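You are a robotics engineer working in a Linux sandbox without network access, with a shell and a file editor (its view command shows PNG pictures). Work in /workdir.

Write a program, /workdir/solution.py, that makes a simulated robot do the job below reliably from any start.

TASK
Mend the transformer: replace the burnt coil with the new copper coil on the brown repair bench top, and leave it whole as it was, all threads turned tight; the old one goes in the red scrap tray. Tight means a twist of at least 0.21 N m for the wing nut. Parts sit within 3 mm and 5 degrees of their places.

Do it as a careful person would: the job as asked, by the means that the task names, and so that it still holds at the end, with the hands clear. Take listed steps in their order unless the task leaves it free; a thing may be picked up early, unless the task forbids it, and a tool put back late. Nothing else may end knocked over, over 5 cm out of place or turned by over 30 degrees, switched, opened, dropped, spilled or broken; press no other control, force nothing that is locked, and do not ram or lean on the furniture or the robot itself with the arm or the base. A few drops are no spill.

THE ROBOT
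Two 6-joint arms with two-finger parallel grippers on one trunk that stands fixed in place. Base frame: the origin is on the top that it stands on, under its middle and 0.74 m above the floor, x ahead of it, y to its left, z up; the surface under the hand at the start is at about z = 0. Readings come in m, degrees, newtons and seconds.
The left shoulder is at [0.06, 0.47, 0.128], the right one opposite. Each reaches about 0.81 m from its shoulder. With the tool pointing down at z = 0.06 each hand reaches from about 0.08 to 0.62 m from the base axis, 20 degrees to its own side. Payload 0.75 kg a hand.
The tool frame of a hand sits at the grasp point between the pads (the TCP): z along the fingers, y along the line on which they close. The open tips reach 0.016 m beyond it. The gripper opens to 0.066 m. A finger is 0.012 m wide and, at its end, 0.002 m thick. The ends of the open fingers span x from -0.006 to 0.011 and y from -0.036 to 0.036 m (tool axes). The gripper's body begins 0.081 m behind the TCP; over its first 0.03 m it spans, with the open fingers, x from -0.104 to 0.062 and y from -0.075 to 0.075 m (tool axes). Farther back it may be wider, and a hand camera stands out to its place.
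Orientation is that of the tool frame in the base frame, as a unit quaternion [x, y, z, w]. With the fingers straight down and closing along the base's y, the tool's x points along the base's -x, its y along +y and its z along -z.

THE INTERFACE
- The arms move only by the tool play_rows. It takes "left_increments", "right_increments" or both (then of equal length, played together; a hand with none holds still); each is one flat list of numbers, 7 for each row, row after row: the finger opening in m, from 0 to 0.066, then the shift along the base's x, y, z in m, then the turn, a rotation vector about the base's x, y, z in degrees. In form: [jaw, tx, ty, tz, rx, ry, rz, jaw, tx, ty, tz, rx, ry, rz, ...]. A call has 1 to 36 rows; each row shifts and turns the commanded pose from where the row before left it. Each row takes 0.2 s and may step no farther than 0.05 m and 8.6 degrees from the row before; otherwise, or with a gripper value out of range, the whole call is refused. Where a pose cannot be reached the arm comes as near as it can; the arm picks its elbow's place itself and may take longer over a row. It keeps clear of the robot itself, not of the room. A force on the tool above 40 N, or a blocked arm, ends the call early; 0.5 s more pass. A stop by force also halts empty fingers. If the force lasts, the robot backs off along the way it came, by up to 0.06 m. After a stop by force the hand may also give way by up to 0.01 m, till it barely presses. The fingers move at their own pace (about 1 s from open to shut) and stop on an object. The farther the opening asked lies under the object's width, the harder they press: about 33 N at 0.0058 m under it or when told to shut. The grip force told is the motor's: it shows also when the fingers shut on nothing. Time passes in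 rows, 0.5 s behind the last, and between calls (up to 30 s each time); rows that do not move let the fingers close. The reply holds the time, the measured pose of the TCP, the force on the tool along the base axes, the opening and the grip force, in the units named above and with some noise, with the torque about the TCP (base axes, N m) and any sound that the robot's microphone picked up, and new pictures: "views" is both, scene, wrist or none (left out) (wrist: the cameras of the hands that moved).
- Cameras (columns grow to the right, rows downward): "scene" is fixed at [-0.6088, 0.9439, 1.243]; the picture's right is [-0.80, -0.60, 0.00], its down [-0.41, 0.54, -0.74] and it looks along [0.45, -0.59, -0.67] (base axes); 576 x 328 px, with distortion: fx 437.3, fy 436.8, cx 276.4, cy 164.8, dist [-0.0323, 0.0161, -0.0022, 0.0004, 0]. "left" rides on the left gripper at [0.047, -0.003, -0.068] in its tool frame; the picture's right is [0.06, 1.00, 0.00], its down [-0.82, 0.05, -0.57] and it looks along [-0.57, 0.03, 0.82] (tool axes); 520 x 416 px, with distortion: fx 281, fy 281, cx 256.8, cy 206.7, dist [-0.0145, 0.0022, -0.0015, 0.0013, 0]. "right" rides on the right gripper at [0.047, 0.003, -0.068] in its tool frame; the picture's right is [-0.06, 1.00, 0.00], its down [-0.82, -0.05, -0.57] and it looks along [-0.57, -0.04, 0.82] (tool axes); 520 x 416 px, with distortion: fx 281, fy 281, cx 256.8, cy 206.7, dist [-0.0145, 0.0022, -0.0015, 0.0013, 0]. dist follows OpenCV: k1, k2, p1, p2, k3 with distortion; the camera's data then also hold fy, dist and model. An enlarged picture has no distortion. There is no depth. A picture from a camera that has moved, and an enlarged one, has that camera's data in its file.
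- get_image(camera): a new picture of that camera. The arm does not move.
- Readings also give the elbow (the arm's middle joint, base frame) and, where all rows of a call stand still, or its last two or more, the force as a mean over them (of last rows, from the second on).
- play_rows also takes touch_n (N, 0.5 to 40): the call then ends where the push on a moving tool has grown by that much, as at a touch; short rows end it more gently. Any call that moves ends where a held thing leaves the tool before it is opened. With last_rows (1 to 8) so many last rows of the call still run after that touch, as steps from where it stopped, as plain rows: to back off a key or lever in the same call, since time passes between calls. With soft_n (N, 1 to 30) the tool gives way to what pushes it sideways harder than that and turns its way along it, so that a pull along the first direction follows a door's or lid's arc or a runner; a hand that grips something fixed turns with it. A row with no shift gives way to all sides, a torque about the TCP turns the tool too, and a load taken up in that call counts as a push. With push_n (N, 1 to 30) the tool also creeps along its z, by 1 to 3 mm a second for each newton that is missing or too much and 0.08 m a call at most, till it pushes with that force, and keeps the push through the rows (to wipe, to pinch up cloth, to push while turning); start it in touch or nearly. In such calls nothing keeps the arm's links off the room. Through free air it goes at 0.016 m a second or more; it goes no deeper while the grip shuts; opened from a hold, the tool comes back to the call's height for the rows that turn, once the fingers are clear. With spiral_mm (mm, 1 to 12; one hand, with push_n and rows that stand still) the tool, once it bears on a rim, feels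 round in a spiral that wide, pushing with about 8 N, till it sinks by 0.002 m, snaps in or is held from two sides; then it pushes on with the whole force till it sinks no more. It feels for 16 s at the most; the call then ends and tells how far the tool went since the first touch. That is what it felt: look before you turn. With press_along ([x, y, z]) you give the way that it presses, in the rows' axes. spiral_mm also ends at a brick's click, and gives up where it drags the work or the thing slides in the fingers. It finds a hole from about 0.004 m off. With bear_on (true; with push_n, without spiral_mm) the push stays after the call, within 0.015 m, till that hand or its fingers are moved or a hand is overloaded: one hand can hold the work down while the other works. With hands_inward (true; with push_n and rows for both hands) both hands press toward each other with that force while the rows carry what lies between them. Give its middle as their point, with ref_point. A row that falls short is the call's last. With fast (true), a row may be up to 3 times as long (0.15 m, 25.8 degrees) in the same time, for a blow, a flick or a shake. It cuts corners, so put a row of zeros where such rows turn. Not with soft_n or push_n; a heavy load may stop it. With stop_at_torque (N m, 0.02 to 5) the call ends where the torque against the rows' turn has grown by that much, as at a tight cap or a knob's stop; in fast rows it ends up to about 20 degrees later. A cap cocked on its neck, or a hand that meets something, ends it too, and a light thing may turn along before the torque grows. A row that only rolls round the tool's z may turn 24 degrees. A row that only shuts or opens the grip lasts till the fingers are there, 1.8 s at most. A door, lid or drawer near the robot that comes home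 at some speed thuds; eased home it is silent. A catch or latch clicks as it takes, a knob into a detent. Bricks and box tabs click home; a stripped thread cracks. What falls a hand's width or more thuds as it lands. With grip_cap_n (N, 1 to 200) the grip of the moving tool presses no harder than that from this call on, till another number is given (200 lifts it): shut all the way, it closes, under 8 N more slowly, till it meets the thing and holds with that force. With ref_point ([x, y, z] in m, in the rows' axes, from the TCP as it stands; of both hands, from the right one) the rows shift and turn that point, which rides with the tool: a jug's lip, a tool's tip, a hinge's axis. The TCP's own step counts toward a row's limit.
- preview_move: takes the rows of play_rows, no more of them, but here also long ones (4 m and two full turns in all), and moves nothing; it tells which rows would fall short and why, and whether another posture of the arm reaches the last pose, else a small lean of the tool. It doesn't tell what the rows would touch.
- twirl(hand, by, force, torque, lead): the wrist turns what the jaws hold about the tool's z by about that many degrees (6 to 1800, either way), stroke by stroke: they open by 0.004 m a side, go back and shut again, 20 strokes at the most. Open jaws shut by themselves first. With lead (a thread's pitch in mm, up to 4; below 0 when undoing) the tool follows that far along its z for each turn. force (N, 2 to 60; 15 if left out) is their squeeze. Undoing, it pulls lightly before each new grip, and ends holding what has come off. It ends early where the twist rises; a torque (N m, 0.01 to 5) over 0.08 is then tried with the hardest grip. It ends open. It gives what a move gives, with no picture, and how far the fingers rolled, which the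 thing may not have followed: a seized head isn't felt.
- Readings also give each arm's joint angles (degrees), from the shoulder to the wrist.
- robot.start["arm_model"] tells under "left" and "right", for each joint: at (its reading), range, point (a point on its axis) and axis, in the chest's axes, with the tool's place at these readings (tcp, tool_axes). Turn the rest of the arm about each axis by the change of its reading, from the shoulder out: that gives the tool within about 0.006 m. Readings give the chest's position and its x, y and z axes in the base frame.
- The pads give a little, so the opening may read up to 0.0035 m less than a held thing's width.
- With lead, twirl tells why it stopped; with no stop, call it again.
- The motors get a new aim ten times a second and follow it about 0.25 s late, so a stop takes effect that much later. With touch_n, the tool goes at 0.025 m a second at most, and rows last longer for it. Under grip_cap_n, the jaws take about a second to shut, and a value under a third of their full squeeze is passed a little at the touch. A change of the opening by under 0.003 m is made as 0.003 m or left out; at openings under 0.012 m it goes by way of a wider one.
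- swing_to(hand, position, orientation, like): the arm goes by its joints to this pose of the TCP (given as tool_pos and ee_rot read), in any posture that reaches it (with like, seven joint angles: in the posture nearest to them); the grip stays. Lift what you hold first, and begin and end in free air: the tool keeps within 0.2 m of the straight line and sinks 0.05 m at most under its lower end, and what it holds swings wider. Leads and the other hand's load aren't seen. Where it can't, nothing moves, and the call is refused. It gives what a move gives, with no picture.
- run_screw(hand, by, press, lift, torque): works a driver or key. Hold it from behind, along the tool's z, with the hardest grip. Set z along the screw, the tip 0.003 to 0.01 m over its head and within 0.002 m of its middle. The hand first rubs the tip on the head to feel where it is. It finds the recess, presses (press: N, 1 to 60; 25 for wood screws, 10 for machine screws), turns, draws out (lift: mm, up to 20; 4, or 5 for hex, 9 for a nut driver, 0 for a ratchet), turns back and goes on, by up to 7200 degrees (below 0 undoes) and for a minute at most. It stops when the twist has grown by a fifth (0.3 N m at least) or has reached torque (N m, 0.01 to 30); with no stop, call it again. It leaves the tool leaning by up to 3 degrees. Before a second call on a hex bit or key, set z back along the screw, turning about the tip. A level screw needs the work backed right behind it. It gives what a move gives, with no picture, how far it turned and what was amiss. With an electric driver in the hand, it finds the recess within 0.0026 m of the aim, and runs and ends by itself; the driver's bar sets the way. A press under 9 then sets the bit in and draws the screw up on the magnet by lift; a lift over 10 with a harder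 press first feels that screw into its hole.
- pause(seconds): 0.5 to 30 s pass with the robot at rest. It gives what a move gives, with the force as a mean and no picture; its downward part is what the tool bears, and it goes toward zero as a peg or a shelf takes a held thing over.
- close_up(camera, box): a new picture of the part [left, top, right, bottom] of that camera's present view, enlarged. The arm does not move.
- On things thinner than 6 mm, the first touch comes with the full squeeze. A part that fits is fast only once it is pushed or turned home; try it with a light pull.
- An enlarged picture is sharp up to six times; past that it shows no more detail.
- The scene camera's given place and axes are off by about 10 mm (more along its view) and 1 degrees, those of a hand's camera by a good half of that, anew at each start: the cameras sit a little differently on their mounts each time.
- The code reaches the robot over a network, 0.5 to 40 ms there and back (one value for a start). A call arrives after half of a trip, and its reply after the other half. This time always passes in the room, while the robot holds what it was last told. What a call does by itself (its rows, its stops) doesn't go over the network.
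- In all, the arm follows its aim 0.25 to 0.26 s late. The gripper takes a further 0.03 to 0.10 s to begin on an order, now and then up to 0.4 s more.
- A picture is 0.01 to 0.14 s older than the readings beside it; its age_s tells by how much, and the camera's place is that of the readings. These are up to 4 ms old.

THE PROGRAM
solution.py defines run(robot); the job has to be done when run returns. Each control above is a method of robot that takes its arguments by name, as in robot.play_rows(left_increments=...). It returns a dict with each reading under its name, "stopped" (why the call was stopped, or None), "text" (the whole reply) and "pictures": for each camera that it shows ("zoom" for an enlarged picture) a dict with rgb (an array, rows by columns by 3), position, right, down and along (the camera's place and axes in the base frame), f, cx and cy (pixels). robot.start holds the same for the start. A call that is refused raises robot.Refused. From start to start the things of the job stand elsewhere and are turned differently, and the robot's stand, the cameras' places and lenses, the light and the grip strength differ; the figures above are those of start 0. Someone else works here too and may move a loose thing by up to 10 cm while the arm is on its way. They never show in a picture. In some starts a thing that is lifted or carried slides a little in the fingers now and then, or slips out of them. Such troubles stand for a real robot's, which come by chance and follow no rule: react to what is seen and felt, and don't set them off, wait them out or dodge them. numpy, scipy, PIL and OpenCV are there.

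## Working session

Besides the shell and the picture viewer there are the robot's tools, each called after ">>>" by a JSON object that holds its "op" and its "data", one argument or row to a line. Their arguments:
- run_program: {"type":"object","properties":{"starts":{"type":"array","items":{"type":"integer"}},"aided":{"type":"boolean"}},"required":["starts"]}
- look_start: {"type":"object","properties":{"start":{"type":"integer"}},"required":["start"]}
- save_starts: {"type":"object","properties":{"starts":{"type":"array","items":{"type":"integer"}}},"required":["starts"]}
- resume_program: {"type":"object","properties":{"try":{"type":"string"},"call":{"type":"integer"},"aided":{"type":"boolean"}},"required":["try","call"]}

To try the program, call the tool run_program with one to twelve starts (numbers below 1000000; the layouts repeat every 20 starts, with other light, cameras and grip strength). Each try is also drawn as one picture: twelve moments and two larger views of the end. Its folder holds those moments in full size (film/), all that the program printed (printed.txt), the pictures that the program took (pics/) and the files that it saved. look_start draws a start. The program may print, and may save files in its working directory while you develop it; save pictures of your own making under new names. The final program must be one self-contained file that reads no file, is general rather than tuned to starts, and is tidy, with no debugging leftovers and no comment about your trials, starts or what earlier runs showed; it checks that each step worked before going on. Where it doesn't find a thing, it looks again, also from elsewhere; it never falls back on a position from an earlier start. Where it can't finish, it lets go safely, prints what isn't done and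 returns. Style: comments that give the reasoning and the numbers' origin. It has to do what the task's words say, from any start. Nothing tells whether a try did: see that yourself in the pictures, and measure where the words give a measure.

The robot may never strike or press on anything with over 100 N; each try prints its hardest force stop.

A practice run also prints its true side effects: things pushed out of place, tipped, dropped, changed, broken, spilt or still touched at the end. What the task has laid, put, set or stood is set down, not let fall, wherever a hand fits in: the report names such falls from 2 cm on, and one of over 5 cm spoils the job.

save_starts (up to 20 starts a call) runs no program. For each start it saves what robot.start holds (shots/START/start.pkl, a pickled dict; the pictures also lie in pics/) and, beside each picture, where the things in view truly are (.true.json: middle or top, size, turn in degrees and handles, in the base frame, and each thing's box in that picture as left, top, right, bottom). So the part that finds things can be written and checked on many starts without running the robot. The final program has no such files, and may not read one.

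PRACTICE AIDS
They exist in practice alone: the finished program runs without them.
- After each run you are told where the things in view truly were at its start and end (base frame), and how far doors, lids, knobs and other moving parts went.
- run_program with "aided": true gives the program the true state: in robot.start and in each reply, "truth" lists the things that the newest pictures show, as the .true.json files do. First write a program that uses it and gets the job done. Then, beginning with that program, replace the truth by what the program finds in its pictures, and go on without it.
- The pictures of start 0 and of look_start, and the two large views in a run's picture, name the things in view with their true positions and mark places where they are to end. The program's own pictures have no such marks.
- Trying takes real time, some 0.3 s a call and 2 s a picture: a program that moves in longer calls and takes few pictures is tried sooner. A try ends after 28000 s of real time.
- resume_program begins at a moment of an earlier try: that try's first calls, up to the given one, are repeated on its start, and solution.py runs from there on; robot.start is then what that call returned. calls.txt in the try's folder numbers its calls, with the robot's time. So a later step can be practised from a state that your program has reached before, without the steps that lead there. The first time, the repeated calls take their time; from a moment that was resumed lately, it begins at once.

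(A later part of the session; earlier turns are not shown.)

```bash
cd /workdir; md5sum solution.py dev/old/r052/solution.py; ls dev; wc -l dev/p*.py; ls runs | tail -20
```

```text
1f369f2afb90d0e81ec9143d626ca4e4  solution.py
1f369f2afb90d0e81ec9143d626ca4e4  dev/old/r052/solution.py
__pycache__
a1.py
a2.py
a3.py
b1.py
b2.py
b3.py
b4.py
b5.py
b6.py
b7.py
b8.py
build.py
c1.py
c2.py
c3.py
c4.py
c5.py
c6.py
c7.py
devhead.py
ed.py
exp.py
exp_align.py
exp_drop.py
exp_fail.py
exp_job.py
exp_job2.py
exp_plain.py
exp_slip.py
exp_watch.py
final.py
kin0.py
kin1.py
kin2.py
kin3.py
lg.py
lint.py
logwrap.py
model0.py
old
p1_motion.py
p2_vision.py
p3_parts.py
p3z_bench.py
p4_cell.py
p5_job.py
prof.py
s1.py
sum.py
sv.py
t1.pkl
t1.py
t10.py
t2.py
t3.py
t4.py
t5.py
t6.py
t7.py
t8.py
t9.py
u1.py
u2.py
u3.py
util.py
   356 dev/p1_motion.py
   407 dev/p2_vision.py
   245 dev/p3_parts.py
    46 dev/p3z_bench.py
   321 dev/p4_cell.py
  1122 dev/p5_job.py
     8 dev/prof.py
  2505 total
056_start6
056_start8
057_start14
058_start17
059_start8
060_start6
061_start11
062_start17
063_start8
064_start6
065_start17
066_start6
067_start14
068_start1
068_start12
068_start16
068_start2
068_start5
068_start7
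068_start9
```

```bash
cd /workdir; cat dev/p3_parts.py
```

```text
# ---------------------------------------------------------------- the parts
#
# Sizes are in mm, as measured on the parts and on the gripper. Each part's frame is in the middle
# of its underside. The transformer's x runs from stud to stud.

def at(x, y=0.0, z=0.0, turn=0.0):
    return pose(np.array([x, y, z]) * MM, rz(turn))


HALF_TURN = at(0, turn=np.pi)
CORNERS = (1, 1), (-1, 1), (-1, -1), (1, -1)
# The middle of the fingertips' ends, along the tool's z and x.
TIPS, PAD = 16 * MM, 3.8 * MM
# The core's three legs and two studs. Each stud is threaded above a sleeve that guides the bar.
LEGS_X, LEG_TOP = (-55, 0, 55), 80
STUD_X, SLEEVE_TOP, STUD_TOP = 86, 92, 114
# The heights at which the parts sit, and at which a nut that is dropped on its stud meets the thread.
COIL_Z, BAR_Z, CHANNEL_Z, NUT_Z, THREAD_TOP = 26, 80, 88, 99, 105
# The studs are M6.
PITCH = 1 * MM


def rounded(x, y, radius):
    """The outline of a rectangle with these half sides and round corners."""
    return [(a * (x - radius) + radius * np.cos(t), b * (y - radius) + radius * np.sin(t))
            for k, (a, b) in enumerate(CORNERS) for t in (k + np.arange(5) / 4) * np.pi / 2]


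def coil_shape():
    """Two flanges with the winding between them, the bore, and four pins on top."""
    s = Shape().box((-23, 23), (-26, 26), (0, 2.5)).box((-23, 23), (-26, 26), (49.5, 52))
    s.prism(rounded(21.8, 24.8, 7.5), 2.5, 49.5, smooth=True, edges='s')
    for z, normal in ((0, -UP), (52, UP)):
        s.ring([(11.5 * a, 14.5 * b) for a, b in CORNERS], z, normal)
    for a, b in CORNERS:
        s.box((-2.5, 2.5), (-0.5, 0.5), (52, 59), T=at(13 * a, 23 * b), edges='ts')
    return s


def nut_shape():
    """The hub, and two wings along y."""
    s = Shape().round(6.58, 0, 7.1)
    wing = [(5.06, 1.21), (11.13, 3.54), (16.5, 8.6), (16.6, 14.17), (14.17, 17.2), (10.12, 16.19), (5.57, 7.59)]
    for turn in (-np.pi / 2, np.pi / 2):
        s.prism(wing, -1.5, 1.5, T=pose(R=rz(turn) @ rot([np.pi / 2, 0, 0])))
    return s


def channel_shape():
    """A web, with two flanges that reach down beside the bar."""
    s = Shape().box((-100, 100), (-17.5, 17.5), (8, 11), edges='ts')
    for y in ((15, 17.5), (-17.5, -15)):
        s.box((-100, 100), y, (0, 8), edges='bs')
    # The outline of the web's underside shows when it lies on its back.
    return s.ring([(100 * a, 15 * b) for a, b in CORNERS], 8, -UP)


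def stud_shape():
    s = Shape().round(5, 4.5, SLEEVE_TOP).round(3, SLEEVE_TOP, STUD_TOP - 1.5, edges='s')
    return s.round(3, STUD_TOP - 1.5, STUD_TOP, taper=2 / 3, edges='ts')


def core_shape():
    """What stays in place: the base plate, the lower yoke between its clamps, and the studs."""
    s = Shape().box((-100, 100), (-42, 42), (0, 4.5)).box((-77, 77), (-14.5, 14.5), (4.5, COIL_Z), edges='')
    for y in ((14.5, 24.5), (-24.5, -14.5)):
        s.box((-80, 80), y, (4.5, COIL_Z))
    for end in (-1, 1):
        s.add(stud_shape(), at(end * STUD_X))
    return s


def finger_shape(width):
    """The two fingers at this opening, in the tool's frame, with the three edges of each that its camera sees well."""
    s = Shape()
    near, far, outer = (8.82, -0.1, 16), (-1.14, -0.16, 16), (8.82, 1.46, 16)
    for side in (-1, 1):
        def place(points):
            return (np.array(points, float) * MM + [0, width / 2, 0]) * [1, side, 1]
        for a, b in ((near, far), (outer, (14.32, 14.01, -12)), (far, (-19.97, 5.15, -35))):
            s.line(*place([a, b]), (1, 0, 0), (0, 0, -1))
        s.hull(place([near, far, outer, (-1.14, 1.46, 16)]
                     + [(x, y, -45) for x in (-23.7, 20.8) for y in (6.2, 28.8)]))
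        s.hull(place([(x, y, z) for x in (-20, 22) for y in (8, 70) for z in (-50, -24)]))
    return s


def grid(step, *ranges):
    """Points at most a step apart all over a box, which may be flat."""
    lines = [np.linspace(low, high, 1 + int(np.ceil((high - low) / step))) for low, high in ranges]
    return np.stack(np.meshgrid(*lines), -1).reshape(-1, 3)


@lru_cache(16)
def hand_points(width, step=24):
    """Points on the outside of a hand, in its tool frame: fingers, rail, camera, bracket and wrist."""
    half = width / 2 / MM
    fingers = [(x, side * (half + y), 16 - 61 * s) for s in np.linspace(0, 1, 2 + 60 // step)
               for x in (-1 - 23 * s, 9 + 12 * s) for y in (6 * s, 1 + 28 * s) for side in (-1, 1)]
    # What can meet small things is the underside; for tall ones the corners above it will do.
    below = [((-32, 32), (-75, 75), (-50, -50)), ((32, 62), (-18, 18), (-58, -58)),
             ((62, 62), (-18, 18), (-100, -58)), ((-104, -32), (-24, 24), (-81, -81))]
    above = [((-32, 32), (-75, 75), (-130, -90)), ((-104, -104), (-24, 24), (-130, -130)),
             ((-35, 35), (-35, 35), (-200, -200))]
    return np.vstack([fingers] + [grid(step, *box) for box in below] + [grid(75, *box) for box in above]) * MM


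COIL, NUT, CHANNEL, CORE = coil_shape(), nut_shape(), channel_shape(), core_shape()
BAR = Shape().box((-80, 80), (-14, 14), (0, 16))
LEG = Shape().box((-11, 11), (-14, 14), (COIL_Z, LEG_TOP), edges='ts')
TRAY = Shape().prism(rounded(75, 60, 9), 0, 30, smooth=True).prism(rounded(72, 57, 6), 4, 30, edges='t')
STUD_END = Shape().round(2, -0.1, 0, edges='t')
PINS = COIL.only(COIL.points[:, 2] > 53 * MM)
END_FOR_END, ON_BACK = (pose(UP * height * MM, rot([np.pi, 0, 0])) for height in (52, 11))
# Where a coil's upper flange shows its colour, clear of the bore and the pins.
FLANGE = np.array([(x, y, 52) for x in (-18, -6, 0, 6, 18) for y in (-22, 0, 22) if (abs(x) > 12) == (y == 0)]) * MM
# The opening for pushing a part: the fingertips are far enough apart to keep it from turning away.
PUSHING = 0.014


class Part:
    """A loose thing of the job. It is fitted (a pose in the transformer's frame), or lies at T, or is in_hand.

    The seat is its place in the transformer. The rest is given in mm: its size, the opening with
    which a hand comes to it, how far up it the fingertips hold it, and the height at which it meets
    the guide that leads it to its seat. Its weight (N) makes the arm sag.
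    """

    def __init__(self, name, shape, seat, size, opening=0, tips=0, entry=0, weight=0.0):
        self.name, self.shape, self.seat, self.weight = name, shape, seat, weight
        self.size = np.array(size) * MM
        self.opening, self.tips, self.entry = opening * MM, tips * MM, entry * MM
        self.long = shape in (BAR, CHANNEL)
        # The least match at which it counts as seen; a nut is small and shiny.
        self.least = 0.35 if shape is NUT else 0.45
        self.fitted, self.T, self.in_hand = seat, None, None
        self.moved = False
        # The grips that have failed on it, and how often in a row it had to be laid down for a better one.
        self.missed, self.detours = [], 0

    @property
    def centre(self):
        return UP * self.size[2] / 2

    @property
    def corners(self):
        return np.array([(x, y, z) for x, y in CORNERS for z in (0, 2)]) * self.size / 2

    def footprint(self, margin=0.0):
        """Points some 2 cm apart all over the part's underside, widened by the margin."""
        return grid(0.02, *[(-half, half) for half in self.size[:2] / 2 + margin], (0, 0))

    def fit(self, views, guess, spread, pivot=None, **swarm):
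        """Lay the part on the views. A long one's sides match anywhere along it, so an end has to match too."""
        fit = Fit(self.shape, views, guess, spread, pivot).search(**swarm)
        if self.long and fit.match >= self.least:
            ends = self.shape.only(np.abs(self.shape.edges[:, 3]) < 0.5)
            slid = max((fit.T @ at(x) for x in range(-90, 91)), key=lambda T: evidence(ends, views[:1], T))
            if apart(slid, fit.T) > 3 * MM:
                other = Fit(self.shape, views, slid, spread, pivot).search(**swarm)
                fit = max(fit, other, key=lambda f: 3 * f.match + evidence(ends, views, f.T))
            fit.match *= evidence(ends, views, fit.T) > 0.25
        return fit

    def grip(self, lean=0.0):
        """The tool's pose in the part's frame. A nut is held on the wrist's axis, so that the wrist can spin it."""
        aside = 0 if self.shape is NUT else PAD
        return down([0, 0, self.tips], 0) @ pose(R=rot([0, -lean, 0])) @ pose([-aside, 0, -TIPS])

    def working_grips(self):
        """The grips with which the part can be fitted, and what each costs. Leaning extends the reach for a coil."""
        for lean in np.arange(-20, 21, 5) * DEG if self.shape is COIL else [0.0]:
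            for turn in (np.eye(4), HALF_TURN):
                yield turn @ self.grip(lean), (lean / (12 * DEG)) ** 2

    def makeshift_grips(self):
        """Grips from all round, good enough to bring the part to a better place or nearer to upright."""
        # The fingertips go some mm beyond the part's waist, closing along these lines and leaning up to so far.
        waist, beyond, turns, most = {COIL: (26, 3, [0, 90], 180), NUT: (11.3, 4, [-20, -10, 0, 10, 20], 180),
                                      BAR: (8, 3, [0], 30), CHANNEL: (6.5, 3, [0], 30)}[self.shape]
        for turn in np.radians(turns + [turn + 180 for turn in turns]):
            for lean in np.arange(-most, most + 1, 5) * DEG:
                grip = down(UP * waist * MM, turn) @ pose(R=rot([0, lean, 0])) @ pose([-PAD, 0, beyond * MM - TIPS])
                yield grip, (np.sin(2 * turn) / 0.7) ** 2
        # A long part on its side is taken between its top and its underside, by the upper 9 mm.
        for roll in np.radians([90, -90]) if self.long else []:
            for turn in (0, np.pi):
                tips = down(UP * (self.size[1] / 2 - 9 * MM), turn)
                yield pose(self.centre, rot([roll, 0, 0])) @ tips @ pose([-PAD, 0, -TIPS]), 0.0

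    def misses(self, tool):
        """A cost for a pose of the tool that has been tried on this part in vain."""
        return 10 * sum(np.abs(tool - T).max() < 0.15 for T in self.missed)

    def pushes(self):
        """For each upright face of a loose part: the way into it, and the tool's poses that are ready to push it."""
        corners, points = apply(self.T, self.corners), hand_points(PUSHING, 10)
        # Fingertips 6 mm up clear the base plate, and are low enough to slide a part without tipping it.
        tip, top = np.r_[corners.mean(0)[:2], corners[:, 2].min() + 6 * MM], corners[:, 2].max()
        for axis in np.r_[self.T[:3, :3].T, -self.T[:3, :3].T]:
            if abs(axis[2]) > 0.5:
                continue
            heading = np.arctan2(axis[1], axis[0])
            way, tools = rz(heading)[:, 0], []
            for turn, lean in np.radians([(turn, lean) for turn in range(0, 360, 90) for lean in range(-35, 36, 10)]):
                tool = down(tip, heading + turn) @ pose(R=rot([0, lean, 0])) @ pose([-PAD, 0, -TIPS])
                P = apply(tool, points)
                front = (P[P[:, 2] < top + 5 * MM] @ way).max()
                # It has to be the fingers that meet the part, not the hand's body; they start 6 mm short of it.
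                if front - tip @ way < 0.035:
                    tools.append(inv(self.T) @ shifted(tool, way * ((corners @ way).min() - 6 * MM - front)))
            yield way, tools

    def ends(self):
        """Frames on a long part's axis, 15 mm short of its ends: x outward, and z up once it is laid down again."""
        roll = -np.sign(self.T[2, 1]) * np.pi / 2 * (abs(self.T[2, 1]) > 0.7)
        return [pose(self.centre, rot([roll, 0, 0])) @ at(0, turn=turn) @ pose([self.size[0] / 2 - 15 * MM, 0, 0])
                for turn in (0, np.pi)]

    def lying(self, turn):
        """The part turned by this rotation vector, its middle over the origin and its lowest point at zero."""
        R = rot(turn)
        return pose([*-(R @ self.centre)[:2], -self.shape.bottom(pose(R=R))], R)

    def rests(self):
        """The ways in which the part can lie on a level top, upright first."""
        turns = {COIL: [(0, 90), (0, -90), (90, 0), (-90, 0), (180, 0)], NUT: [(0, 90), (0, -90), (180, 0)],
                 BAR: [(90, 0)], CHANNEL: [(90, 0)], TRAY: []}[self.shape]
        return [self.lying(np.radians([*turn, 0])) for turn in [(0, 0)] + turns]

    def landing(self, grip):
        """The most upright way to set the part down from this grip: its pose as it touches, and once it rests.

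        The hand can lean 42 degrees before its camera meets the bench, and 22 more are made
        up by the part, which falls back on its base from well beyond that.
        """
        if abs(grip[2, 1]) > 0.7:
            # A long part that was taken on its side is tipped 40 degrees; from 30 on it falls flat.
            return self.lying([-np.sign(grip[1, 2]) * 50 * DEG, 0, 0]), self.lying([0, 0, 0])
        axis = grip[:3, 1] * [1, 1, 0] / np.hypot(*grip[:2, 1])
        lean = np.arctan2(np.cross(UP, grip[:3, 2]) @ axis, -grip[2, 2])
        rest = np.sign(lean) * np.ceil((abs(lean) - 64 * DEG) / (np.pi / 2)) * np.pi / 2
        return self.lying(axis * np.clip(rest, lean - 42 * DEG, lean + 42 * DEG)), self.lying(axis * rest)
```

```bash
cd /workdir; sed -n 1,560p dev/p5_job.py
```

```text
# ---------------------------------------------------------------- planning
#
# Grips, places and ways are chosen by costs. Each term is the square of how far something goes
# beyond what is comfortable, in units of what is a slight drawback: 1 is slight, 100 is out.

# A height for loads that clears the studs by 2 cm.
SAFE = 0.135


def excess(x):
    return np.maximum(x, 0) ** 2


def outside(P, T, size):
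    """How far the points P lie outside a box that stands on the pose T."""
    out = np.abs(apply(inv(T), P) - UP * size[2] / 2) - size / 2
    return np.linalg.norm(np.maximum(out, 0), axis=-1) + np.minimum(out.max(-1), 0)


# A way to handle a part is given up from this cost on, which is that of a finger 2 mm deep in something known.
DEAREST = 120


class Planner(Cell):
    """Chooses hands, grips, places and ways that keep clear of everything."""

    def distance(self, P, without=None):
        """How far the points P are from the transformer, the tray and all parts but the given one."""
        room = np.ones(P.shape[:-1])
        if self.core_guess is None:
            return room
        # Base plate, lower yoke, legs and studs.
        for x, size in ((0, (200, 84, 4.5)), (0, (160, 49, COIL_Z)), (0, (132, 28, LEG_TOP)),
                        (-STUD_X, (10, 10, STUD_TOP)), (STUD_X, (10, 10, STUD_TOP))):
            room = np.minimum(room, outside(P, self.core() @ at(x), np.array(size) * MM))
        for part in self.parts:
            T = self.where(part)
            if part is not without and T is not None:
                distance = outside(P, T, part.size)
                if part is self.tray:
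                    hollow = outside(P, T @ at(0, 0, 4), np.array([144, 114, 500]) * MM)
                    distance = np.maximum(distance, -hollow)
                room = np.minimum(room, distance)
        return room

    def clearance(self, P, without=None):
        """How far the points P are from everything on the bench but the given part."""
        return np.minimum(self.bench.clearance(P), self.distance(P, without))

    def crowding(self, poses, points, want, without=None):
        """A cost for each pose: 1 where the points riding on it lack 1 cm of the wanted room, 4 for 2 cm."""
        poses = np.array(poses)
        P = points @ poses[:, :3, :3].transpose(0, 2, 1) + poses[:, None, :3, 3]
        return excess((want - self.clearance(P, without).min(1)) / 0.01)

    @staticmethod
    def strain(hand, T):
        """A cost for an arm that is near a limit at T or once it has lifted a part from there."""
        _, radius, twist = hand.polar(T)
        stretch = hand.stretch(pose([*T[:2, 3], 0.19], T))
        # Well beyond its reach at that height, the hand could not clear the transformer on its way.
        stretched, too_low = (stretch - 0.555) / 0.02, (stretch - hand.REACH - 0.03) / 0.002
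        folded = (0.22 - radius) / 0.05
        # The last joint ends at 175 degrees.
        twisted, at_stop = (abs(twist) - 70 * DEG) / (50 * DEG), (abs(twist) - 150 * DEG) / (3 * DEG)
        # A tool that leans away from the shoulder straightens the wrist, whose first and last axes then fall together.
        straight = (T[:2, 2] @ -hand.inward(T)[:2] - 0.3) / 0.08
        return excess(np.array([stretched, too_low, folded, twisted, at_stop, straight])).sum()

    @staticmethod
    def stoop(T):
        """A cost for a tool that leans so far that the hand's body nears the bench."""
        points = hand_points(OPEN)
        body = apply(T, points[points[:, 2] < -0.04])
        return (excess((0.018 - body[:, 2].min()) / 0.005) + excess((tilt_of(T) - 45 * DEG) / DEG)
                + 1e4 * (T[2, 2] > 0))

    def effort(self, hand, part, T, opening=None):
        """The cost of having the tool at T to take, leave or push the part."""
        P = apply(T, hand_points(opening or part.opening, 10))
        known, mapped = self.distance(P, part).min(), self.bench.clearance(P).min()
        # The map errs by a centimetre on the safe side, but what is known to be in the way is in the way.
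        return (excess((0.02 - min(known, mapped)) / 0.01) + excess(-mapped / 0.002)
                + excess((0.005 - known) / 0.0006) + self.strain(hand, T) + self.stoop(T))

    def best_way(self, hand, part, T, grip):
        """The cost and the pose of the part at T or at T after half a turn, whichever is better with this grip."""
        # Every part is the same both ways round; still, one that was in before had better go back as it was.
        ways = [(self.effort(hand, part, S @ grip) + extra, S)
                for S, extra in ((T, 0.0), (T @ HALF_TURN, 8.0 * part.long))]
        return min(ways, key=lambda way: way[0])

    @staticmethod
    def facing(hand, T, grip, twist):
        """T or T after half a turn, whichever gives the wrist more nearly this twist with this grip."""
        return min(T, T @ HALF_TURN, key=lambda S: abs(hand.polar(S @ grip)[2] - twist))

    def grip_options(self, hand, part, T, goal):
        """The grips with which this hand might take the part from T: their later costs, and if they are makeshift."""
        parking = self.parking(hand, part, part.grip())[0][0]
        onward = [(cost + (parking if goal is None else self.best_way(hand, part, goal, grip)[0]), grip)
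                  for grip, cost in part.working_grips()]
        toppled = excess((tilt_of(T) - 20 * DEG) / (5 * DEG)) + 1e4 * (T[2, 2] < 0)
        for cost, grip in onward:
            yield cost + toppled, grip, False
        if part.fitted is not None:
            return
        detour = 15 + parking + min(cost for cost, _ in onward)
        for grip, cost in part.makeshift_grips():
            tool = T @ grip
            if tool[2, 2] < -0.65:
                touch, rest = part.landing(grip)
                # With each detour it matters more that the next one leaves the part upright.
                cost += 8 * (1 + part.detours) * (1 - rest[2, 2]) + (tilt_of(inv(rest) @ touch) / (20 * DEG)) ** 2
                # The jaws had better close along a level line, above all on a nut, which is so low.
                cost += (tilt_of(tool) / (35 * DEG)) ** 2 + (tool[2, 1] / (0.15 if part.shape is NUT else 0.4)) ** 2
                yield detour + cost + self.stoop(touch @ grip), grip, True

    def grips(self, part, T, goal):
        """The ways to take the part from T, best first: cost, hand, grip, and if it has to be laid down on the way."""
        options = [(cost + self.effort(hand, part, T @ grip) + part.misses(T @ grip), hand, grip, makeshift)
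                   for hand in self.hands for cost, grip, makeshift in self.grip_options(hand, part, T, goal)]
        return sorted(options, key=lambda option: option[0])

    def pushes(self, part, goal):
        """The ways to slide a part on the bench to where it can be taken, best first: cost, hand, tool, stroke."""
        options, T = [], self.where(part)
        for way, tools in part.pushes():
            starts = [(self.effort(hand, part, T @ tool, PUSHING) + part.misses(T @ tool), hand, tool)
                      for hand in self.hands for tool in tools]
            starts = [start for start in starts if start[0] < DEAREST]
            for length in (0.05, 0.08, 0.12) if starts else []:
                # On its way the part may stay as near to things as it is, but it must not push them.
                room = [self.clearance(apply(shifted(T, way * s), part.corners), part).min()
                        for s in np.arange(0, length + MM, 0.01)]
                later = (excess((min(room[0], 0.01) - min(room)) / 0.001) + length / 0.02
                         + self.grips(part, shifted(T, way * length), goal)[0][0] / 2)
                options += [(cost + later + self.effort(hand, part, shifted(T @ tool, way * length), PUSHING),
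                             hand, tool, way * length) for cost, hand, tool in starts]
        return sorted(options, key=lambda option: option[0])

    def swings(self, part):
        """The ways to hang a long part from an end and lay it in the open, best first: cost, hand, grip, path, rest."""
        options, T, length = [], self.where(part), part.size[0] - 15 * MM
        for hand, end, turn in product(self.hands, part.ends(), (0, np.pi)):
            def tool(lean):
                return pose(R=rot([0, lean, 0])) @ down(0, turn) @ pose([-PAD, 0, 3 * MM - TIPS])

            # Leaning out over the end keeps the hand's body off whatever the part lies beside.
            grips = [end @ tool(lean if (T @ end)[2, 2] > 0 else np.pi - lean) for lean in np.radians([0, 15, 30, 40])]
            costs = [self.effort(hand, part, T @ grip) + part.misses(T @ grip) for grip in grips]
            grip, half = grips[np.argmin(costs)], np.abs(end[:3, 2]) @ part.size / 2
            top = down((T @ end)[:3, 3] + UP * (length + 0.03), heading_of(T @ grip))
            for out, heading in product((0.0, 0.05, 0.1) if min(costs) < DEAREST else [], np.arange(0, 360, 20) * DEG):
                foot = pose([*apply(T @ end, [out, 0, 0])[:2], half], rz(heading))
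                # The tool leans to bring the part past plumb, then follows a circle round its low end. That
                # is 5 mm flattened, so that this end is dragged a little rather than jammed into the bench.
                path = [top, foot @ pose(UP * (length + 0.015)) @ tool(0)]
                path += [foot @ pose([0.04 + length * np.sin(a), 0, (length - 5 * MM) * np.cos(a)])
                         @ tool(min(35 * DEG, np.pi / 2 - a)) for a in np.arange(15, 91, 15) * DEG]
                rests = [foot @ pose([length + x, 0, 0]) @ inv(end) for x in (0, 0.04)]
                twist = abs(hand.polar(path[1])[2] - hand.polar(top)[2])
                limits = (max(map(hand.stretch, path)) - hand.REACH) / 0.002, (twist - 150 * DEG) / (2 * DEG)
                cost = (min(costs) + out / 0.05 + twist + excess(np.array(limits)).sum() + self.strain(hand, path[2])
                        + 4 * self.crowding(rests, part.footprint(), 0.045, part).max()
                        + self.effort(hand, part, path[-1]))
                options.append((cost, hand, grip, (path, rests[1])))
        return sorted(options, key=lambda option: option[0])

    def choose(self, part, options):
        """The first of these ways, less its cost, that is cheap enough and that the arm can reach."""
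        for cost, hand, grip, more in options[:60]:
            if cost > DEAREST:
                break
            self.use(hand)
            if hand.can_work_at(self.where(part) @ grip):
                note(self, 'plan', part.name, '#%d %.1f' % (sum(o[0] < cost for o in options), cost), hand.side, more if not isinstance(more, tuple) else mmdeg(gap(np.eye(4), more[1])), 'twist %.0f tilt %.0f lean %.0f' % (hand.polar(self.where(part) @ grip)[2] / DEG, tilt_of(self.where(part) @ grip) / DEG, np.arccos(-grip[2, 2]) / DEG))  #dev
                return hand, grip, more
        note(self, 'NO PLAN', np.array([o[0] for o in options[:8]]))  #dev
        return None

    def parking(self, hand, part, grip):
        """The costs and the poses of the best free places on the bench where this hand can lay the part."""
        touch, rest = part.landing(grip)
        tool, spots, costs = touch @ grip, [], []
        for twist in np.arange(-100, 101, 25) * DEG:
            turn = twist - heading_of(tool)
            # Neither this grip nor the next one, on a part that still lies, should lean away from the shoulder.
            outward = rz(turn)[0] @ np.c_[tool[:3, 2], -rest[:3, 2]]
            awkward = 0.3 * twist ** 2 + excess((outward - 0.1) / 0.15).sum()
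            for azimuth in np.arange(-95, 96, 4) * DEG - hand.sign * np.pi / 2:
                R = rz(azimuth + turn)
                for radius in np.arange(0.22, 0.47, 0.02):
                    spots.append(pose(hand.around(azimuth, radius, 0), R))
                    costs.append(awkward + excess((0.28 - radius) / 0.1))
        # The nearer the transformer, the better the hand knows its own place.
        spots = np.array(spots)
        costs += np.linalg.norm(spots[:, :3, 3] - self.core()[:3, 3], axis=1) / 0.4
        costs += self.crowding(spots, part.footprint(), 0.045, part)
        best = np.argsort(costs)[:1500]
        spots, costs = spots[best], costs[best]
        # The hand needs room as it is now, and as it will lean over the top of a part that still lies.
        leaning = pose(tool[:3, 3], rot(np.cross(UP, rest[:3, 2]) * 35 * DEG) @ down(0, heading_of(tool))[:3, :3])
        P = np.vstack([apply(T, hand_points(part.opening)) for T in (tool, leaning)])
        costs += self.crowding(spots, P, 0.035, part)
        return [(costs[k], spots[k]) for k in np.argsort(costs)[:40]]

    def fly(self, hand, T, height):
        """Bring the tool to T, no lower on the way than the height, and higher where things stand in it."""
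        points = hand_points(max(hand.width, hand.jaw))
        if hand.held:
            load = np.vstack([hand.held.footprint(), hand.held.corners])
            points = np.vstack([points, apply(hand.held.in_hand, load)])

        def cost(route):
            poses = [moved(A, gap(A, B) * s) for A, B in zip(route[1:-2], route[2:-1])
                     for s in np.linspace(0, 1, 2 + int(apart(A, B) / 0.03))] + route[1:2]
            length = sum(apart(A, B) for A, B in zip(route, route[1:]))
            return self.crowding(poses, points, 0.02).max() + max(S[2, 3] for S in route) / 0.1 + length / 2

        for _ in range(3):
            routes = sorted((hand.route(T, height + extra, round_about) for round_about in (False, True)
                             for extra in np.arange(0, max(0.37 - height, 0.01), 0.03)), key=cost)
            usable = (route for route in routes if cost(route) < cost(routes[0]) + 3 and hand.reaches(route[1:]))
            route = next(usable, routes[0])
            note(self, ' fly %s #%d top %.3f cost %.1f' % (hand.side, [r is route for r in routes].index(True), max(S[2, 3] for S in route), cost(route) - max(S[2, 3] for S in route) / 0.1))  #dev
            stopped = hand.move(*route[1:])
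            if hand.held:
                hand.check_grip()
            if not stopped or (stopped == SHORT and apart(hand.tool(), T) < 0.03):
                return
            note(self, 'STOPPED', stopped)  #dev
            # Back off and try a higher way.
            hand.move(shifted(hand.tool(), 0.03 * (hand.inward(hand.tool()) + UP)))
            height = max(height, hand.tool()[2, 3]) + 0.02
        raise Failed('the way of the %s hand is blocked' % hand.side)

    def rest(self, hand):
        """Take the hand up and toward its own shoulder, clear of the work and of the other hand."""
        T = down([0.14, hand.sign * 0.28, 0.24], -hand.sign * 75 * DEG)
        if apart(hand.tool(), T) > 0.075:
            self.fly(hand, T, 0.2)

    def use(self, hand):
        """Only one hand works at a time; the other waits on its own side."""
< truncated lines 248-307 >
...      for x, z, twist in ((136, 200, 0), (86, 170, 80), (86, 170, -80), (110, 190, 40), (110, 190, -40)):
            viewpoint = down((self.core() @ at(end * x, 0, z))[:3, 3], heading + twist * DEG)
            hand.move(*hand.route(viewpoint, z * MM)[1:])
            views = hand.look()
            if not mounted:
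                for side in (-1, 1):
                    views += hand.look(apply(hand.tool(), [0, side * 0.04, 0]), 2, whole=False)
                mounted = hand.learn_mount(views).good
            fit = hand.learn_pose(views[:1], least=0.5)
            note(self, 'pose', mounted, fit.match, mmdeg(fit.x))  #dev
            keep(self, 'cal', views[:1], [(self.assembly(), self.core())])  #dev
            if fit.good:
                good.append(views[0])
            elif not good:
                break
            if mounted and len(good) >= 3:
                return good
        raise Lost()

    def scan(self, hand):
        """Views of the hand's half of the bench: from three places, with the camera turned all round."""
        self.use(hand)
        for x, y, twists in ((0.31, 0.2, (90, 135)), (0.17, 0.25, (135, 45, -45, -135)),
                             (-0.1, 0.25, (-135, -45, 45, 135))):
            p = [x, hand.sign * y, overhead(hand)]
            for twist in twists:
                self.fly(hand, down(p, hand.polar(pose(p))[0] - hand.sign * twist * DEG), p[2])
                yield hand.look()[0]

    def circle(self, part, place):
        """Whole views all round a place, from as low as the hand can turn there, and those that suit the part."""
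        hand = self.nearest(pose(place))
        self.use(hand)
        azimuth, radius, _ = hand.polar(pose(place))
        heights = np.linspace(0.18, 0.33, 6) + 0.045 * bool(hand.held)
        looks = []
        for twist in np.array([0, 75, -75]) * DEG:
            poses = [down(hand.around(azimuth, np.clip(radius, 0.24, 0.46), z), azimuth + twist) for z in heights]
            self.fly(hand, poses[self.crowding(poses, hand_points(OPEN), 0.02).argmin()], 0.18)
            looks.append(hand.look(place if part.shape is NUT else None, 3.0))
            if self.above_core(place, 0.08):
                hand.learn_pose(looks[-1], least=0.55)
        return [look[0] for look in looks], [look[-1] for look in looks]

    def nearest(self, T):
        return min(self.hands, key=lambda hand: hand.polar(T)[1])

    def credible(self, part, T, view):
        """Whether the part can be what the view shows at T: borne by something, no other part, and of its colour."""
        centre = apply(T, part.centre)
        if self.above_core(centre) != (part.shape.bottom(T) > 0.015):
            return False
        if any(other is not part and other.shape is part.shape and self.where(other) is not None
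               and np.linalg.norm(apply(self.where(other), other.centre) - centre) < 0.025 for other in self.parts):
            return False
        if part.shape is COIL and self.upset([view], T):
            return False
        if part.long:
            # Bar and channel are of much the same shape, but only the bar is far less yellow than the bench.
            P = apply(T, part.centre + np.outer(np.linspace(-0.07, 0.07, 15), [1, 0, 0]))
            P[:, 2] += centre[2] - part.shape.bottom(T)
            P = P[view.inside(view.project(P)) & ~view.cover.hides(view.T[:3, 3], P)]
            return len(P) > 0 and (view.tint(P)[1] < -0.1) == (part.shape is BAR)
        # The tray and copper wire are clearly redder than the bench; a sound flange is paler.
        if part is self.tray:
            return view.tint(apply(T, 0.5 * part.footprint()))[0] > 0.2
        if part is self.new and tilt_of(T) > 45 * DEG:
            return view.tint(apply(T, np.outer([12, 19, 26, 33, 40], UP) * MM) + UP * 0.022)[0] > 0.15
        if part is self.new:
            _, yellow, bright = view.tint(apply(T if T[2, 2] > 0 else T @ END_FOR_END, FLANGE))
            return bright > 0.1 and yellow < 0.1
        return True

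    @staticmethod
    def upset(views, T, margin=0.0):
        """Whether a coil seen at T has its pins at the other end. A hidden end counts as a little above chance."""
        return evidence(PINS, views, T @ END_FOR_END, 0.4) > evidence(PINS, views, T, 0.4) + margin

    def spot(self, part, views, starts, slant=1.5 * DEG):
        """The best pose of the part that two views agree on, which no drawing of it can make them do."""
        found = []
        for view in views:
            for T in starts(view):
                spread = np.r_[6 * MM, 6 * MM, 4 * MM, slant, slant, 8 * DEG]
                fit = part.fit([view], T, spread, apply(T, part.centre), number=600, best=2)
                # Among so many tries chance does better, so the match has to be better too.
                if fit.match < part.least + 0.15 or fit.count < 20 or not self.credible(part, fit.T, view):
                    continue
                centre = apply(fit.T, part.centre)
                others = [other for other in views if other is not view and other.shows(centre[None])[0]]
                others.sort(key=lambda other: np.linalg.norm(other.T[:3, 3] - centre))
                spread[3:] = min(slant, 4 * DEG), min(slant, 4 * DEG), 4 * DEG
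                checks = [Fit(part.shape, [other], fit.T, spread, centre).search(600, 2) for other in others[:4]]
                second = max((check.match for check in checks if check.count >= 20), default=0.0)
                note(self, '   spot', part.name, '%.2f n%d' % (fit.match, fit.count), mmdeg(gap(np.eye(4), fit.T)), np.array([check.match for check in checks]))  #dev
                if second > part.least + 0.12:
                    sunk = excess((-part.shape.bottom(fit.T) - 5 * MM) / 0.02)
                    found.append((fit.match + second - sunk, fit.T))
            if found and max(score for score, _ in found) > 1.55:
                break
        return max(found, key=lambda pair: pair[0])[1] if found else None

    def strangers(self, views):
        """Places where two views show something on bench that was bare and should be in plain sight."""
        # The map's area in steps of 4 mm, fine enough for a nut.
        P = Bench.CORNER + np.stack(np.indices((225, 275, 1)), -1)[:, :, 0] * 0.004 + UP * 3 * MM
        votes = 0
        for view in views:
            odd, bare = view.cluttered(P)
            sight = P[odd] + np.linspace(0, 0.8, 20)[:, None, None] * (view.T[:3, 3] - P[odd])
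            odd[odd] = self.clearance(sight).min(0) > 6 * MM
            votes = votes + odd - 1.0 * bare
        labels, n = ndimage.label(votes >= 2)
        return [P[labels == k].mean(0) for k in range(1, n + 1) if np.sum(labels == k) >= 4]

    def shade(self, coil, views):
        """How bright those strips of a fitted coil's flange are that show beside the channel."""
        channel = Shape().add(CHANNEL, self.where(self.channel))
        P = apply(self.where(coil), FLANGE[np.abs(FLANGE[:, 1]) > 0.02])
        strips = [(view, P[view.shows(P) & ~channel.hides(view.T[:3, 3], P)]) for view in views]
        return np.median([view.tint(strip)[2] for view, strip in strips if len(strip)] or [np.inf])

    def survey(self):
        """Map the bench, tell the burnt coil by its dark flange, and find the tray and the new coil."""
        views, close = [], []
        for hand in self.hands:
            taught = self.calibrate(hand)
            close += taught
            views += taught[:1] + list(self.scan(hand))
        self.burnt = min(self.coils, key=lambda coil: self.shade(coil, close))
        self.burnt.name, self.new.seat = 'burnt coil', self.burnt.seat
        note(self, 'shades', np.array([self.shade(coil, close) for coil in self.coils]))  #dev
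        for view in views:
            self.bench.carve(view)
        self.bench.forget(self.core(), np.array([0.2, 0.084]))
        for part in (self.tray, self.new):
            T = self.spot(part, views, lambda view: hunt(part.shape, view, most=3))
            if T is None:
                self.locate(part, self.core())
            else:
                part.T = level(T)
            self.bench.forget(part.T, part.size)
            note(self, 'found', part.name, mmdeg(gap(np.eye(4), part.T)))  #dev

    def perched(self, part, views, near):
        """The pose of a part that has fallen from near into its seat or, at any slant, on the transformer's top."""
        for view in views:
            view.cover = Shape().add(view.cover).add(self.assembly(), self.core(), edges=False)
        # A long part can only roll about its length there; a coil can hang on a leg any way.
        if part.long:
            top, steps = 88, [(0, 0), (0, 18), (0, -18)]
            turns = [(roll, 0) for roll in (0, 30, -30, 60, -60, 90, -90)]
        else:
            top, steps = 70, [(0, 0), (25, 0), (-25, 0)]
            turns = [(0, 0)] + [(a * turn, b * turn) for turn in (25, 55, 90)
                                for a, b in ((0, 1), (0, -1), (1, 0), (-1, 0))]
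        guesses = [self.core() @ part.seat] + [level(near) @ at(*step, top) @ part.lying(np.radians([*turn, 0]))
                                               for step in steps for turn in turns]
        spread = np.r_[9 * MM, 9 * MM, 8 * MM, 13 * DEG, 4 * DEG if part.long else 13 * DEG, 6 * DEG]
        # The transformer is full of edges, so all the views have to match at once. A pose that hides half of the
        # part in it matches more easily, so the lead over chance (0.4) counts with the root of the points seen.
        best, found = 0.0, None
        for T in guesses:
            fit = Fit(part.shape, views, T, spread_along(level(near), spread), apply(T, part.centre)).search()
            score = (fit.match - 0.4) * np.sqrt(fit.count) * (fit.match > 0.55 and fit.count > 500)
            if score > best and any(self.credible(part, fit.T, view) for view in views):
                best, found = score, fit.T
                note(self, '   perched %.2f n%d' % (fit.match, fit.count), mmdeg(gap(np.eye(4), inv(self.core()) @ fit.T)))  #dev
            if best > 10:
                break
        return found

    def search(self, part, near):
        """Look round the pose near for the part, lying any way up on the transformer or on the bench."""
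        on_core = part is not self.tray and self.above_core(near[:3, 3], 0.08)
        # Only a nut is small enough to lie flat anywhere on the transformer.
        heights = [0.0, part.seat[2, 3]] if on_core and part.shape is NUT else [0.0]
        place = np.r_[near[:2, 3], heights[-1] * self.above_core(near[:3, 3])]
        wide, close = self.circle(part, place)
        # A thing may be moved by 10 cm; a nut's enlarged views cover less, and the whole ones show the rest.
        circle = place, 0.045 if part.shape is NUT else 0.13

        def starts(view):
            if heights[-1]:
                yield self.core() @ part.seat
            for rest in part.rests():
                for z in heights:
                    yield from hunt(part.shape, view, shifted(rest, UP * z), 2, circle)

        T = self.perched(part, close, near) if on_core and part.shape is not NUT else None
        if T is None:
            T = self.spot(part, close, starts, 1.5 * DEG if part is self.tray else 8 * DEG)
        if part is self.channel and T is not None and tilt_of(T) < 20 * DEG and part.shape.bottom(T) < 0.015:
            # On its back it has the same outline, but only then do its inner edges match much better than chance.
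            spread = np.r_[3 * MM, 3 * MM, 5 * MM, 4 * DEG, 4 * DEG, 2 * DEG]
            back = Fit(CHANNEL, close, level(T) @ ON_BACK, spread, apply(T, part.centre)).search()
            note(self, '   back %.2f' % back.match, mmdeg(back.x))  #dev
            T = back.T if back.match > 0.6 else T
        keep(self, 'search', close, [] if T is None else [(part.shape, T)])  #dev
        return T, wide

    def locate(self, part, near):
        """Find a part again: where it was, where something new lies round there, and then all over the bench."""
        part.T = part.fitted = None
        T, views = self.search(part, near)
        for hand in [None, *sorted(self.hands, key=lambda hand: hand.polar(near)[1])]:
            if T is None and hand:
                views = list(self.scan(hand))
                if part.shape is not NUT:
                    T = self.spot(part, views, lambda view: hunt(part.shape, view, most=3))
            if T is None:
                places = sorted(self.strangers(views), key=lambda p: np.linalg.norm(p - near[:3, 3]))[:3]
                note(self, 'strangers', [p.round(3).tolist() for p in places])  #dev
                T = next((T for T, _ in (self.search(part, pose(p, near)) for p in places) if T is not None), None)
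        if T is None:
            raise Failed('the %s is nowhere to be seen' % part.name)
        part.T = T if T[:3, 0] @ near[:3, 0] > 0 else T @ HALF_TURN
        if part.seat is not None:
            # It may have fallen on its guide.
            off = inv(self.core() @ part.seat) @ part.T
            if np.hypot(*off[:2, 3]) < 4 * MM and off[2, 2] > np.cos(10 * DEG):
                part.fitted, part.T = part.seat @ off, None
        note(self, 'LOCATED', part.name, part.fitted is not None, mmdeg(gap(np.eye(4), self.where(part))), 'was', mmdeg(gap(np.eye(4), near)))  #dev

    def see_core(self, hand, views, without=None):
        fit = hand.learn_pose(views, without)
        note(self, '   core %.2f n%d' % (fit.match, fit.count), mmdeg(fit.x))  #dev
        if not fit.good and fit.count >= 40:
            keep(self, 'badcore', views, [(self.assembly(), self.core())])  #dev
            raise Lost()

    def see(self, hand, part):
        """Look at a part where it is thought to be and correct its pose."""
        views = hand.inspect(part, self.where(part))
        if part.fitted is None:
            # What stands upright is as level as the bench; what lies, or is seen at a slant, is less sure to be.
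            slant = 1.2 * DEG + 0.1 * min(np.arccos(np.clip(part.T[2, 2], -1, 1)) + tilt_of(hand.T), 50 * DEG)
            spread = np.r_[7 * MM, 7 * MM, 4 * MM, slant, slant, 6 * DEG]
        else:
            self.see_core(hand, views, without=part)
            spread = np.r_[1 * MM, 1 * MM, 1.5 * MM, 0.5 * DEG, 0.5 * DEG, 1 * DEG]
            for view in views:
                view.cover = Shape().add(view.cover).add(self.assembly(without=part), self.core(), edges=False)
        tries = [(0, 1), (0, 0.3)]
        if part.shape is NUT:
            # A nut need not have followed the fingers.
            views, spread[5] = views[1:], 10 * DEG
            tries += [(turn, 1) for turn in (25, -25, 50, -50, 75, -75)]
        fits = []
        for turn, share in tries:
            fits.append(part.fit(views, self.where(part) @ at(0, turn=turn * DEG), share * spread))
            if fits[-1].match > 0.55:
                break
        fit = max(fits, key=lambda f: f.match)
```

```bash
cd /workdir; cat /tmp/u5.py; cat dev/exp_fail.py; cat dev/ed.py
```

```text
import sys; sys.path.insert(0,'/workdir/dev')
from u2 import *
def variant(ends,longs,inner):
    s = Shape().box((-100, 100), (-17.5, 17.5), (8, 11), edges='ts')
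    for y in ((15, 17.5), (-17.5, -15)): s.box((-100, 100), y, (0, 8), edges='bs')
    e=s.edges; m=(np.abs(e[:,3])>0.9)&(np.abs(np.abs(e[:,1])-0.015)<1e-5)&(e[:,2]<1e-4)
    if inner is None: s.edges=e[~m]
    else: s.edges[m,1]*=inner/15
    n=len(s.edges); s.ring([(100 * a, 15 * b) for a, b in CORNERS], 8, -UP)
    k=np.ones(len(s.edges),bool); al=np.abs(s.edges[n:,3])>0.9; k[n:]=np.where(al,longs,ends); s.edges=s.edges[k]
    return s
V={'e+l,15':variant(1,1,15),'e,15':variant(1,0,15),'e,16':variant(1,0,16),'e,16.5':variant(1,0,16.5),'e,none':variant(1,0,None),'e+l,16':variant(1,1,16)}
def job(f):
    vs,its,h=load(f)
    if not its or its[0][0] is not CHANNEL or len(its)>1: return None
    T=its[0][1]
    if abs(T[2,2])<0.9 or CHANNEL.bottom(T)>0.02: return None
    T=level(T)@ON_BACK; s=np.r_[4*MM,4*MM,4*MM,3*DEG,3*DEG,2*DEG]
    R=[Fit(S,vs,T,s,apply(T,UP*0.0055)).search() for S in V.values()]
    return f[5:-4].ljust(26)+' | '.join('%.2f z%3.0f'%(r.match,CHANNEL.bottom(r.T)/MM) for r in R)
from multiprocessing import Pool
F=sorted(glob.glob('runs/068_start7/v0[678]*_see.pkl'))+['runs/%s_search.pkl'%x for x in '046_start0/v0352 046_start3/v0341 047_start9/v0819 068_start2/v0354 048_start2/v0648 068_start2/v0727 068_start7/v0344 068_start16/v0347 048_start11/v0864'.split()]
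print(list(V))
with Pool(2) as p:
    for s in p.imap(job,F):
        if s: print(s)

CASES={891:('068_start7/ck_08.pkl','channel','here'),1008:('068_start2/ck_08.pkl','channel',[162.64,-38.52,133.88,-0.03,-0.79,-44.62]),886:('056_start17/ck_08.pkl','channel','here'),668:('056_start14/ck_05.pkl','burnt',[186.92,13.97,26.,-66.87,72.79,55.43]),799:('056_start6/ck_07.pkl','bar',[109.84,170.63,13.34,-79.17,55.66,-59.49]),536:('056_start8/ck_03.pkl','channel',[145.03,-109.75,136.35,1.5,0.49,-90.96]),515:('056_start11/ck_03.pkl','channel',[163.04,-34.31,99.45,0.93,0.39,-90.65])}
def run(robot):
    import traceback
    robot=Logged(robot)
    path,name,x=CASES[min(CASES,key=lambda t:abs(t-robot.start['clock']))]
    c=restore(robot,'/workdir/runs/'+path); robot.base=0
    try:
        for h in c.hands:
            h.read(robot.start); h.jaw=OPEN; h.sync()
        part=getattr(c,name)
        if x:
            part.moved=True
            c.locate(part,c.where(part) if x=='here' else pose(np.array(x[:3])*MM,rot(np.array(x[3:])*DEG)))
        first=c.step
        for k,step in enumerate(c.steps()):
            if k<first: continue
            c.persist(*step[1:]); c.step+=1
            if k==first+(first==4) : break
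        print('done',c.step)
    except Exception as e:
        print('step',c.step,repr(e)); note(c,traceback.format_exc())
    finally:
        robot.save()
P={k:'/workdir/dev/'+v for k,v in dict(p1='p1_motion.py',p2='p2_vision.py',p3='p3_parts.py',pz='p3z_bench.py',p4='p4_cell.py',p5='p5_job.py').items()}
def sub(k,a,b,n=1):
    s=open(P[k]).read(); assert s.count(a)==n,(k,a,s.count(a))
    open(P[k],'w').write(s.replace(a,b))
def between(k,a,b,new):
    s=open(P[k]).read(); i=s.index(a); j=s.index(b,i) if b else len(s)
    open(P[k],'w').write(s[:i]+new+s[j:])
```

```bash
cd /workdir; sed -n 246,310p dev/p5_job.py
```

```text
    def use(self, hand):
        """Only one hand works at a time; the other waits on its own side."""
        for other in self.hands:
            if other is not hand:
                self.rest(other)


# ---------------------------------------------------------------- looking

def overhead(hand):
    """A height from which a hand can look round, above all that is on the map, with a load too."""
    return 0.31 + 0.045 * bool(hand.held)


class Scout(Planner):
    """Finds the things of the job, and finds them again when they have got away."""

    def sketch(self):
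        """The transformer's main outlines, enough for a first search."""
        s = Shape().box((-100, 100), (-42, 42), (0, 4.5), edges='t')
        if self.channel.fitted is None:
            return s.box((-78, 78), (-26, 26), (4.5, 78), edges='t')
        return s.box((-80, 80), (-26, 26), (4.5, 78), edges='').box((-100, 100), (-17.5, 17.5), (88, 99), edges='t')

    def find_core(self):
        """Look from both sides until two pictures agree on it, which the leaflet's drawings cannot make them do."""
        sightings = []
        # The viewpoints move over the part of the bench that both hands reach.
        for x, turn in ((0.16, 88), (0.22, 110), (0.1, 65), (0.28, 85), (0.05, 95), (0.16, 40)):
            fresh = []
            for hand in self.hands:
                self.fly(hand, down([x, hand.sign * 0.26, overhead(hand)], -hand.sign * turn * DEG), 0.31)
                view = hand.look()[0]
                hand.brown = hand.brown or (view.wood[0], 0.05)
                spread = np.r_[8 * MM, 8 * MM, 15 * MM, 4 * DEG, 4 * DEG, 5 * DEG]
                fits = [Fit(self.assembly(), [view], T, spread, apply(T, UP * 0.06)).search()
                        for T in hunt(self.sketch(), view)]
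                fit = max(fits, key=lambda f: f.match, default=None)
                note(self, 'sighting', hand.side, [(round(f.match, 2), f.T[:2, 3].round(3).tolist()) for f in fits])  #dev
                keep(self, 'sight', [view], [(self.assembly(), fit.T)] if fit else [])  #dev
                if fit and fit.match > 0.54:
                    fresh.append((fit, hand, view))
                    sightings.append(fit)
            fresh.sort(key=lambda sighting: -sighting[0].match)
            for fit, _, _ in fresh:
                # Before they are calibrated, the hands may differ by some centimetres.
                if sum(np.linalg.norm(gap(fit.T, other.T)[:2]) < 0.06 for other in sightings) >= 2:
                    # Both ends look alike: x is first taken to the robot's right, and then kept.
                    before = at(0, turn=-np.pi / 2) if self.core_guess is None else self.core()
                    self.reset_core(fit.T if fit.T[:3, 0] @ before[:3, 0] > 0 else fit.T @ HALF_TURN)
                    for _, hand, view in fresh:
                        hand.learn_pose([view], least=0.55)
                    note(self, 'learnt', mmdeg(gap(np.eye(4), self.core())))  #dev
                    return
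        raise Failed('the transformer is nowhere to be seen')

    def calibrate(self, hand):
        """Three views of the transformer's near end, at different twists, teach the hand its errors. Returns them."""
        self.use(hand)
        end = np.sign(apply(inv(self.core()), hand.shoulder)[0])
        heading, mounted, good = hand.polar(self.core() @ at(end * 136))[0], False, []
        for x, z, twist in ((136, 200, 0), (86, 170, 80), (86, 170, -80), (110, 190, 40), (110, 190, -40)):
            viewpoint = down((self.core() @ at(end * x, 0, z))[:3, 3], heading + twist * DEG)
            hand.move(*hand.route(viewpoint, z * MM)[1:])
            views = hand.look()
```

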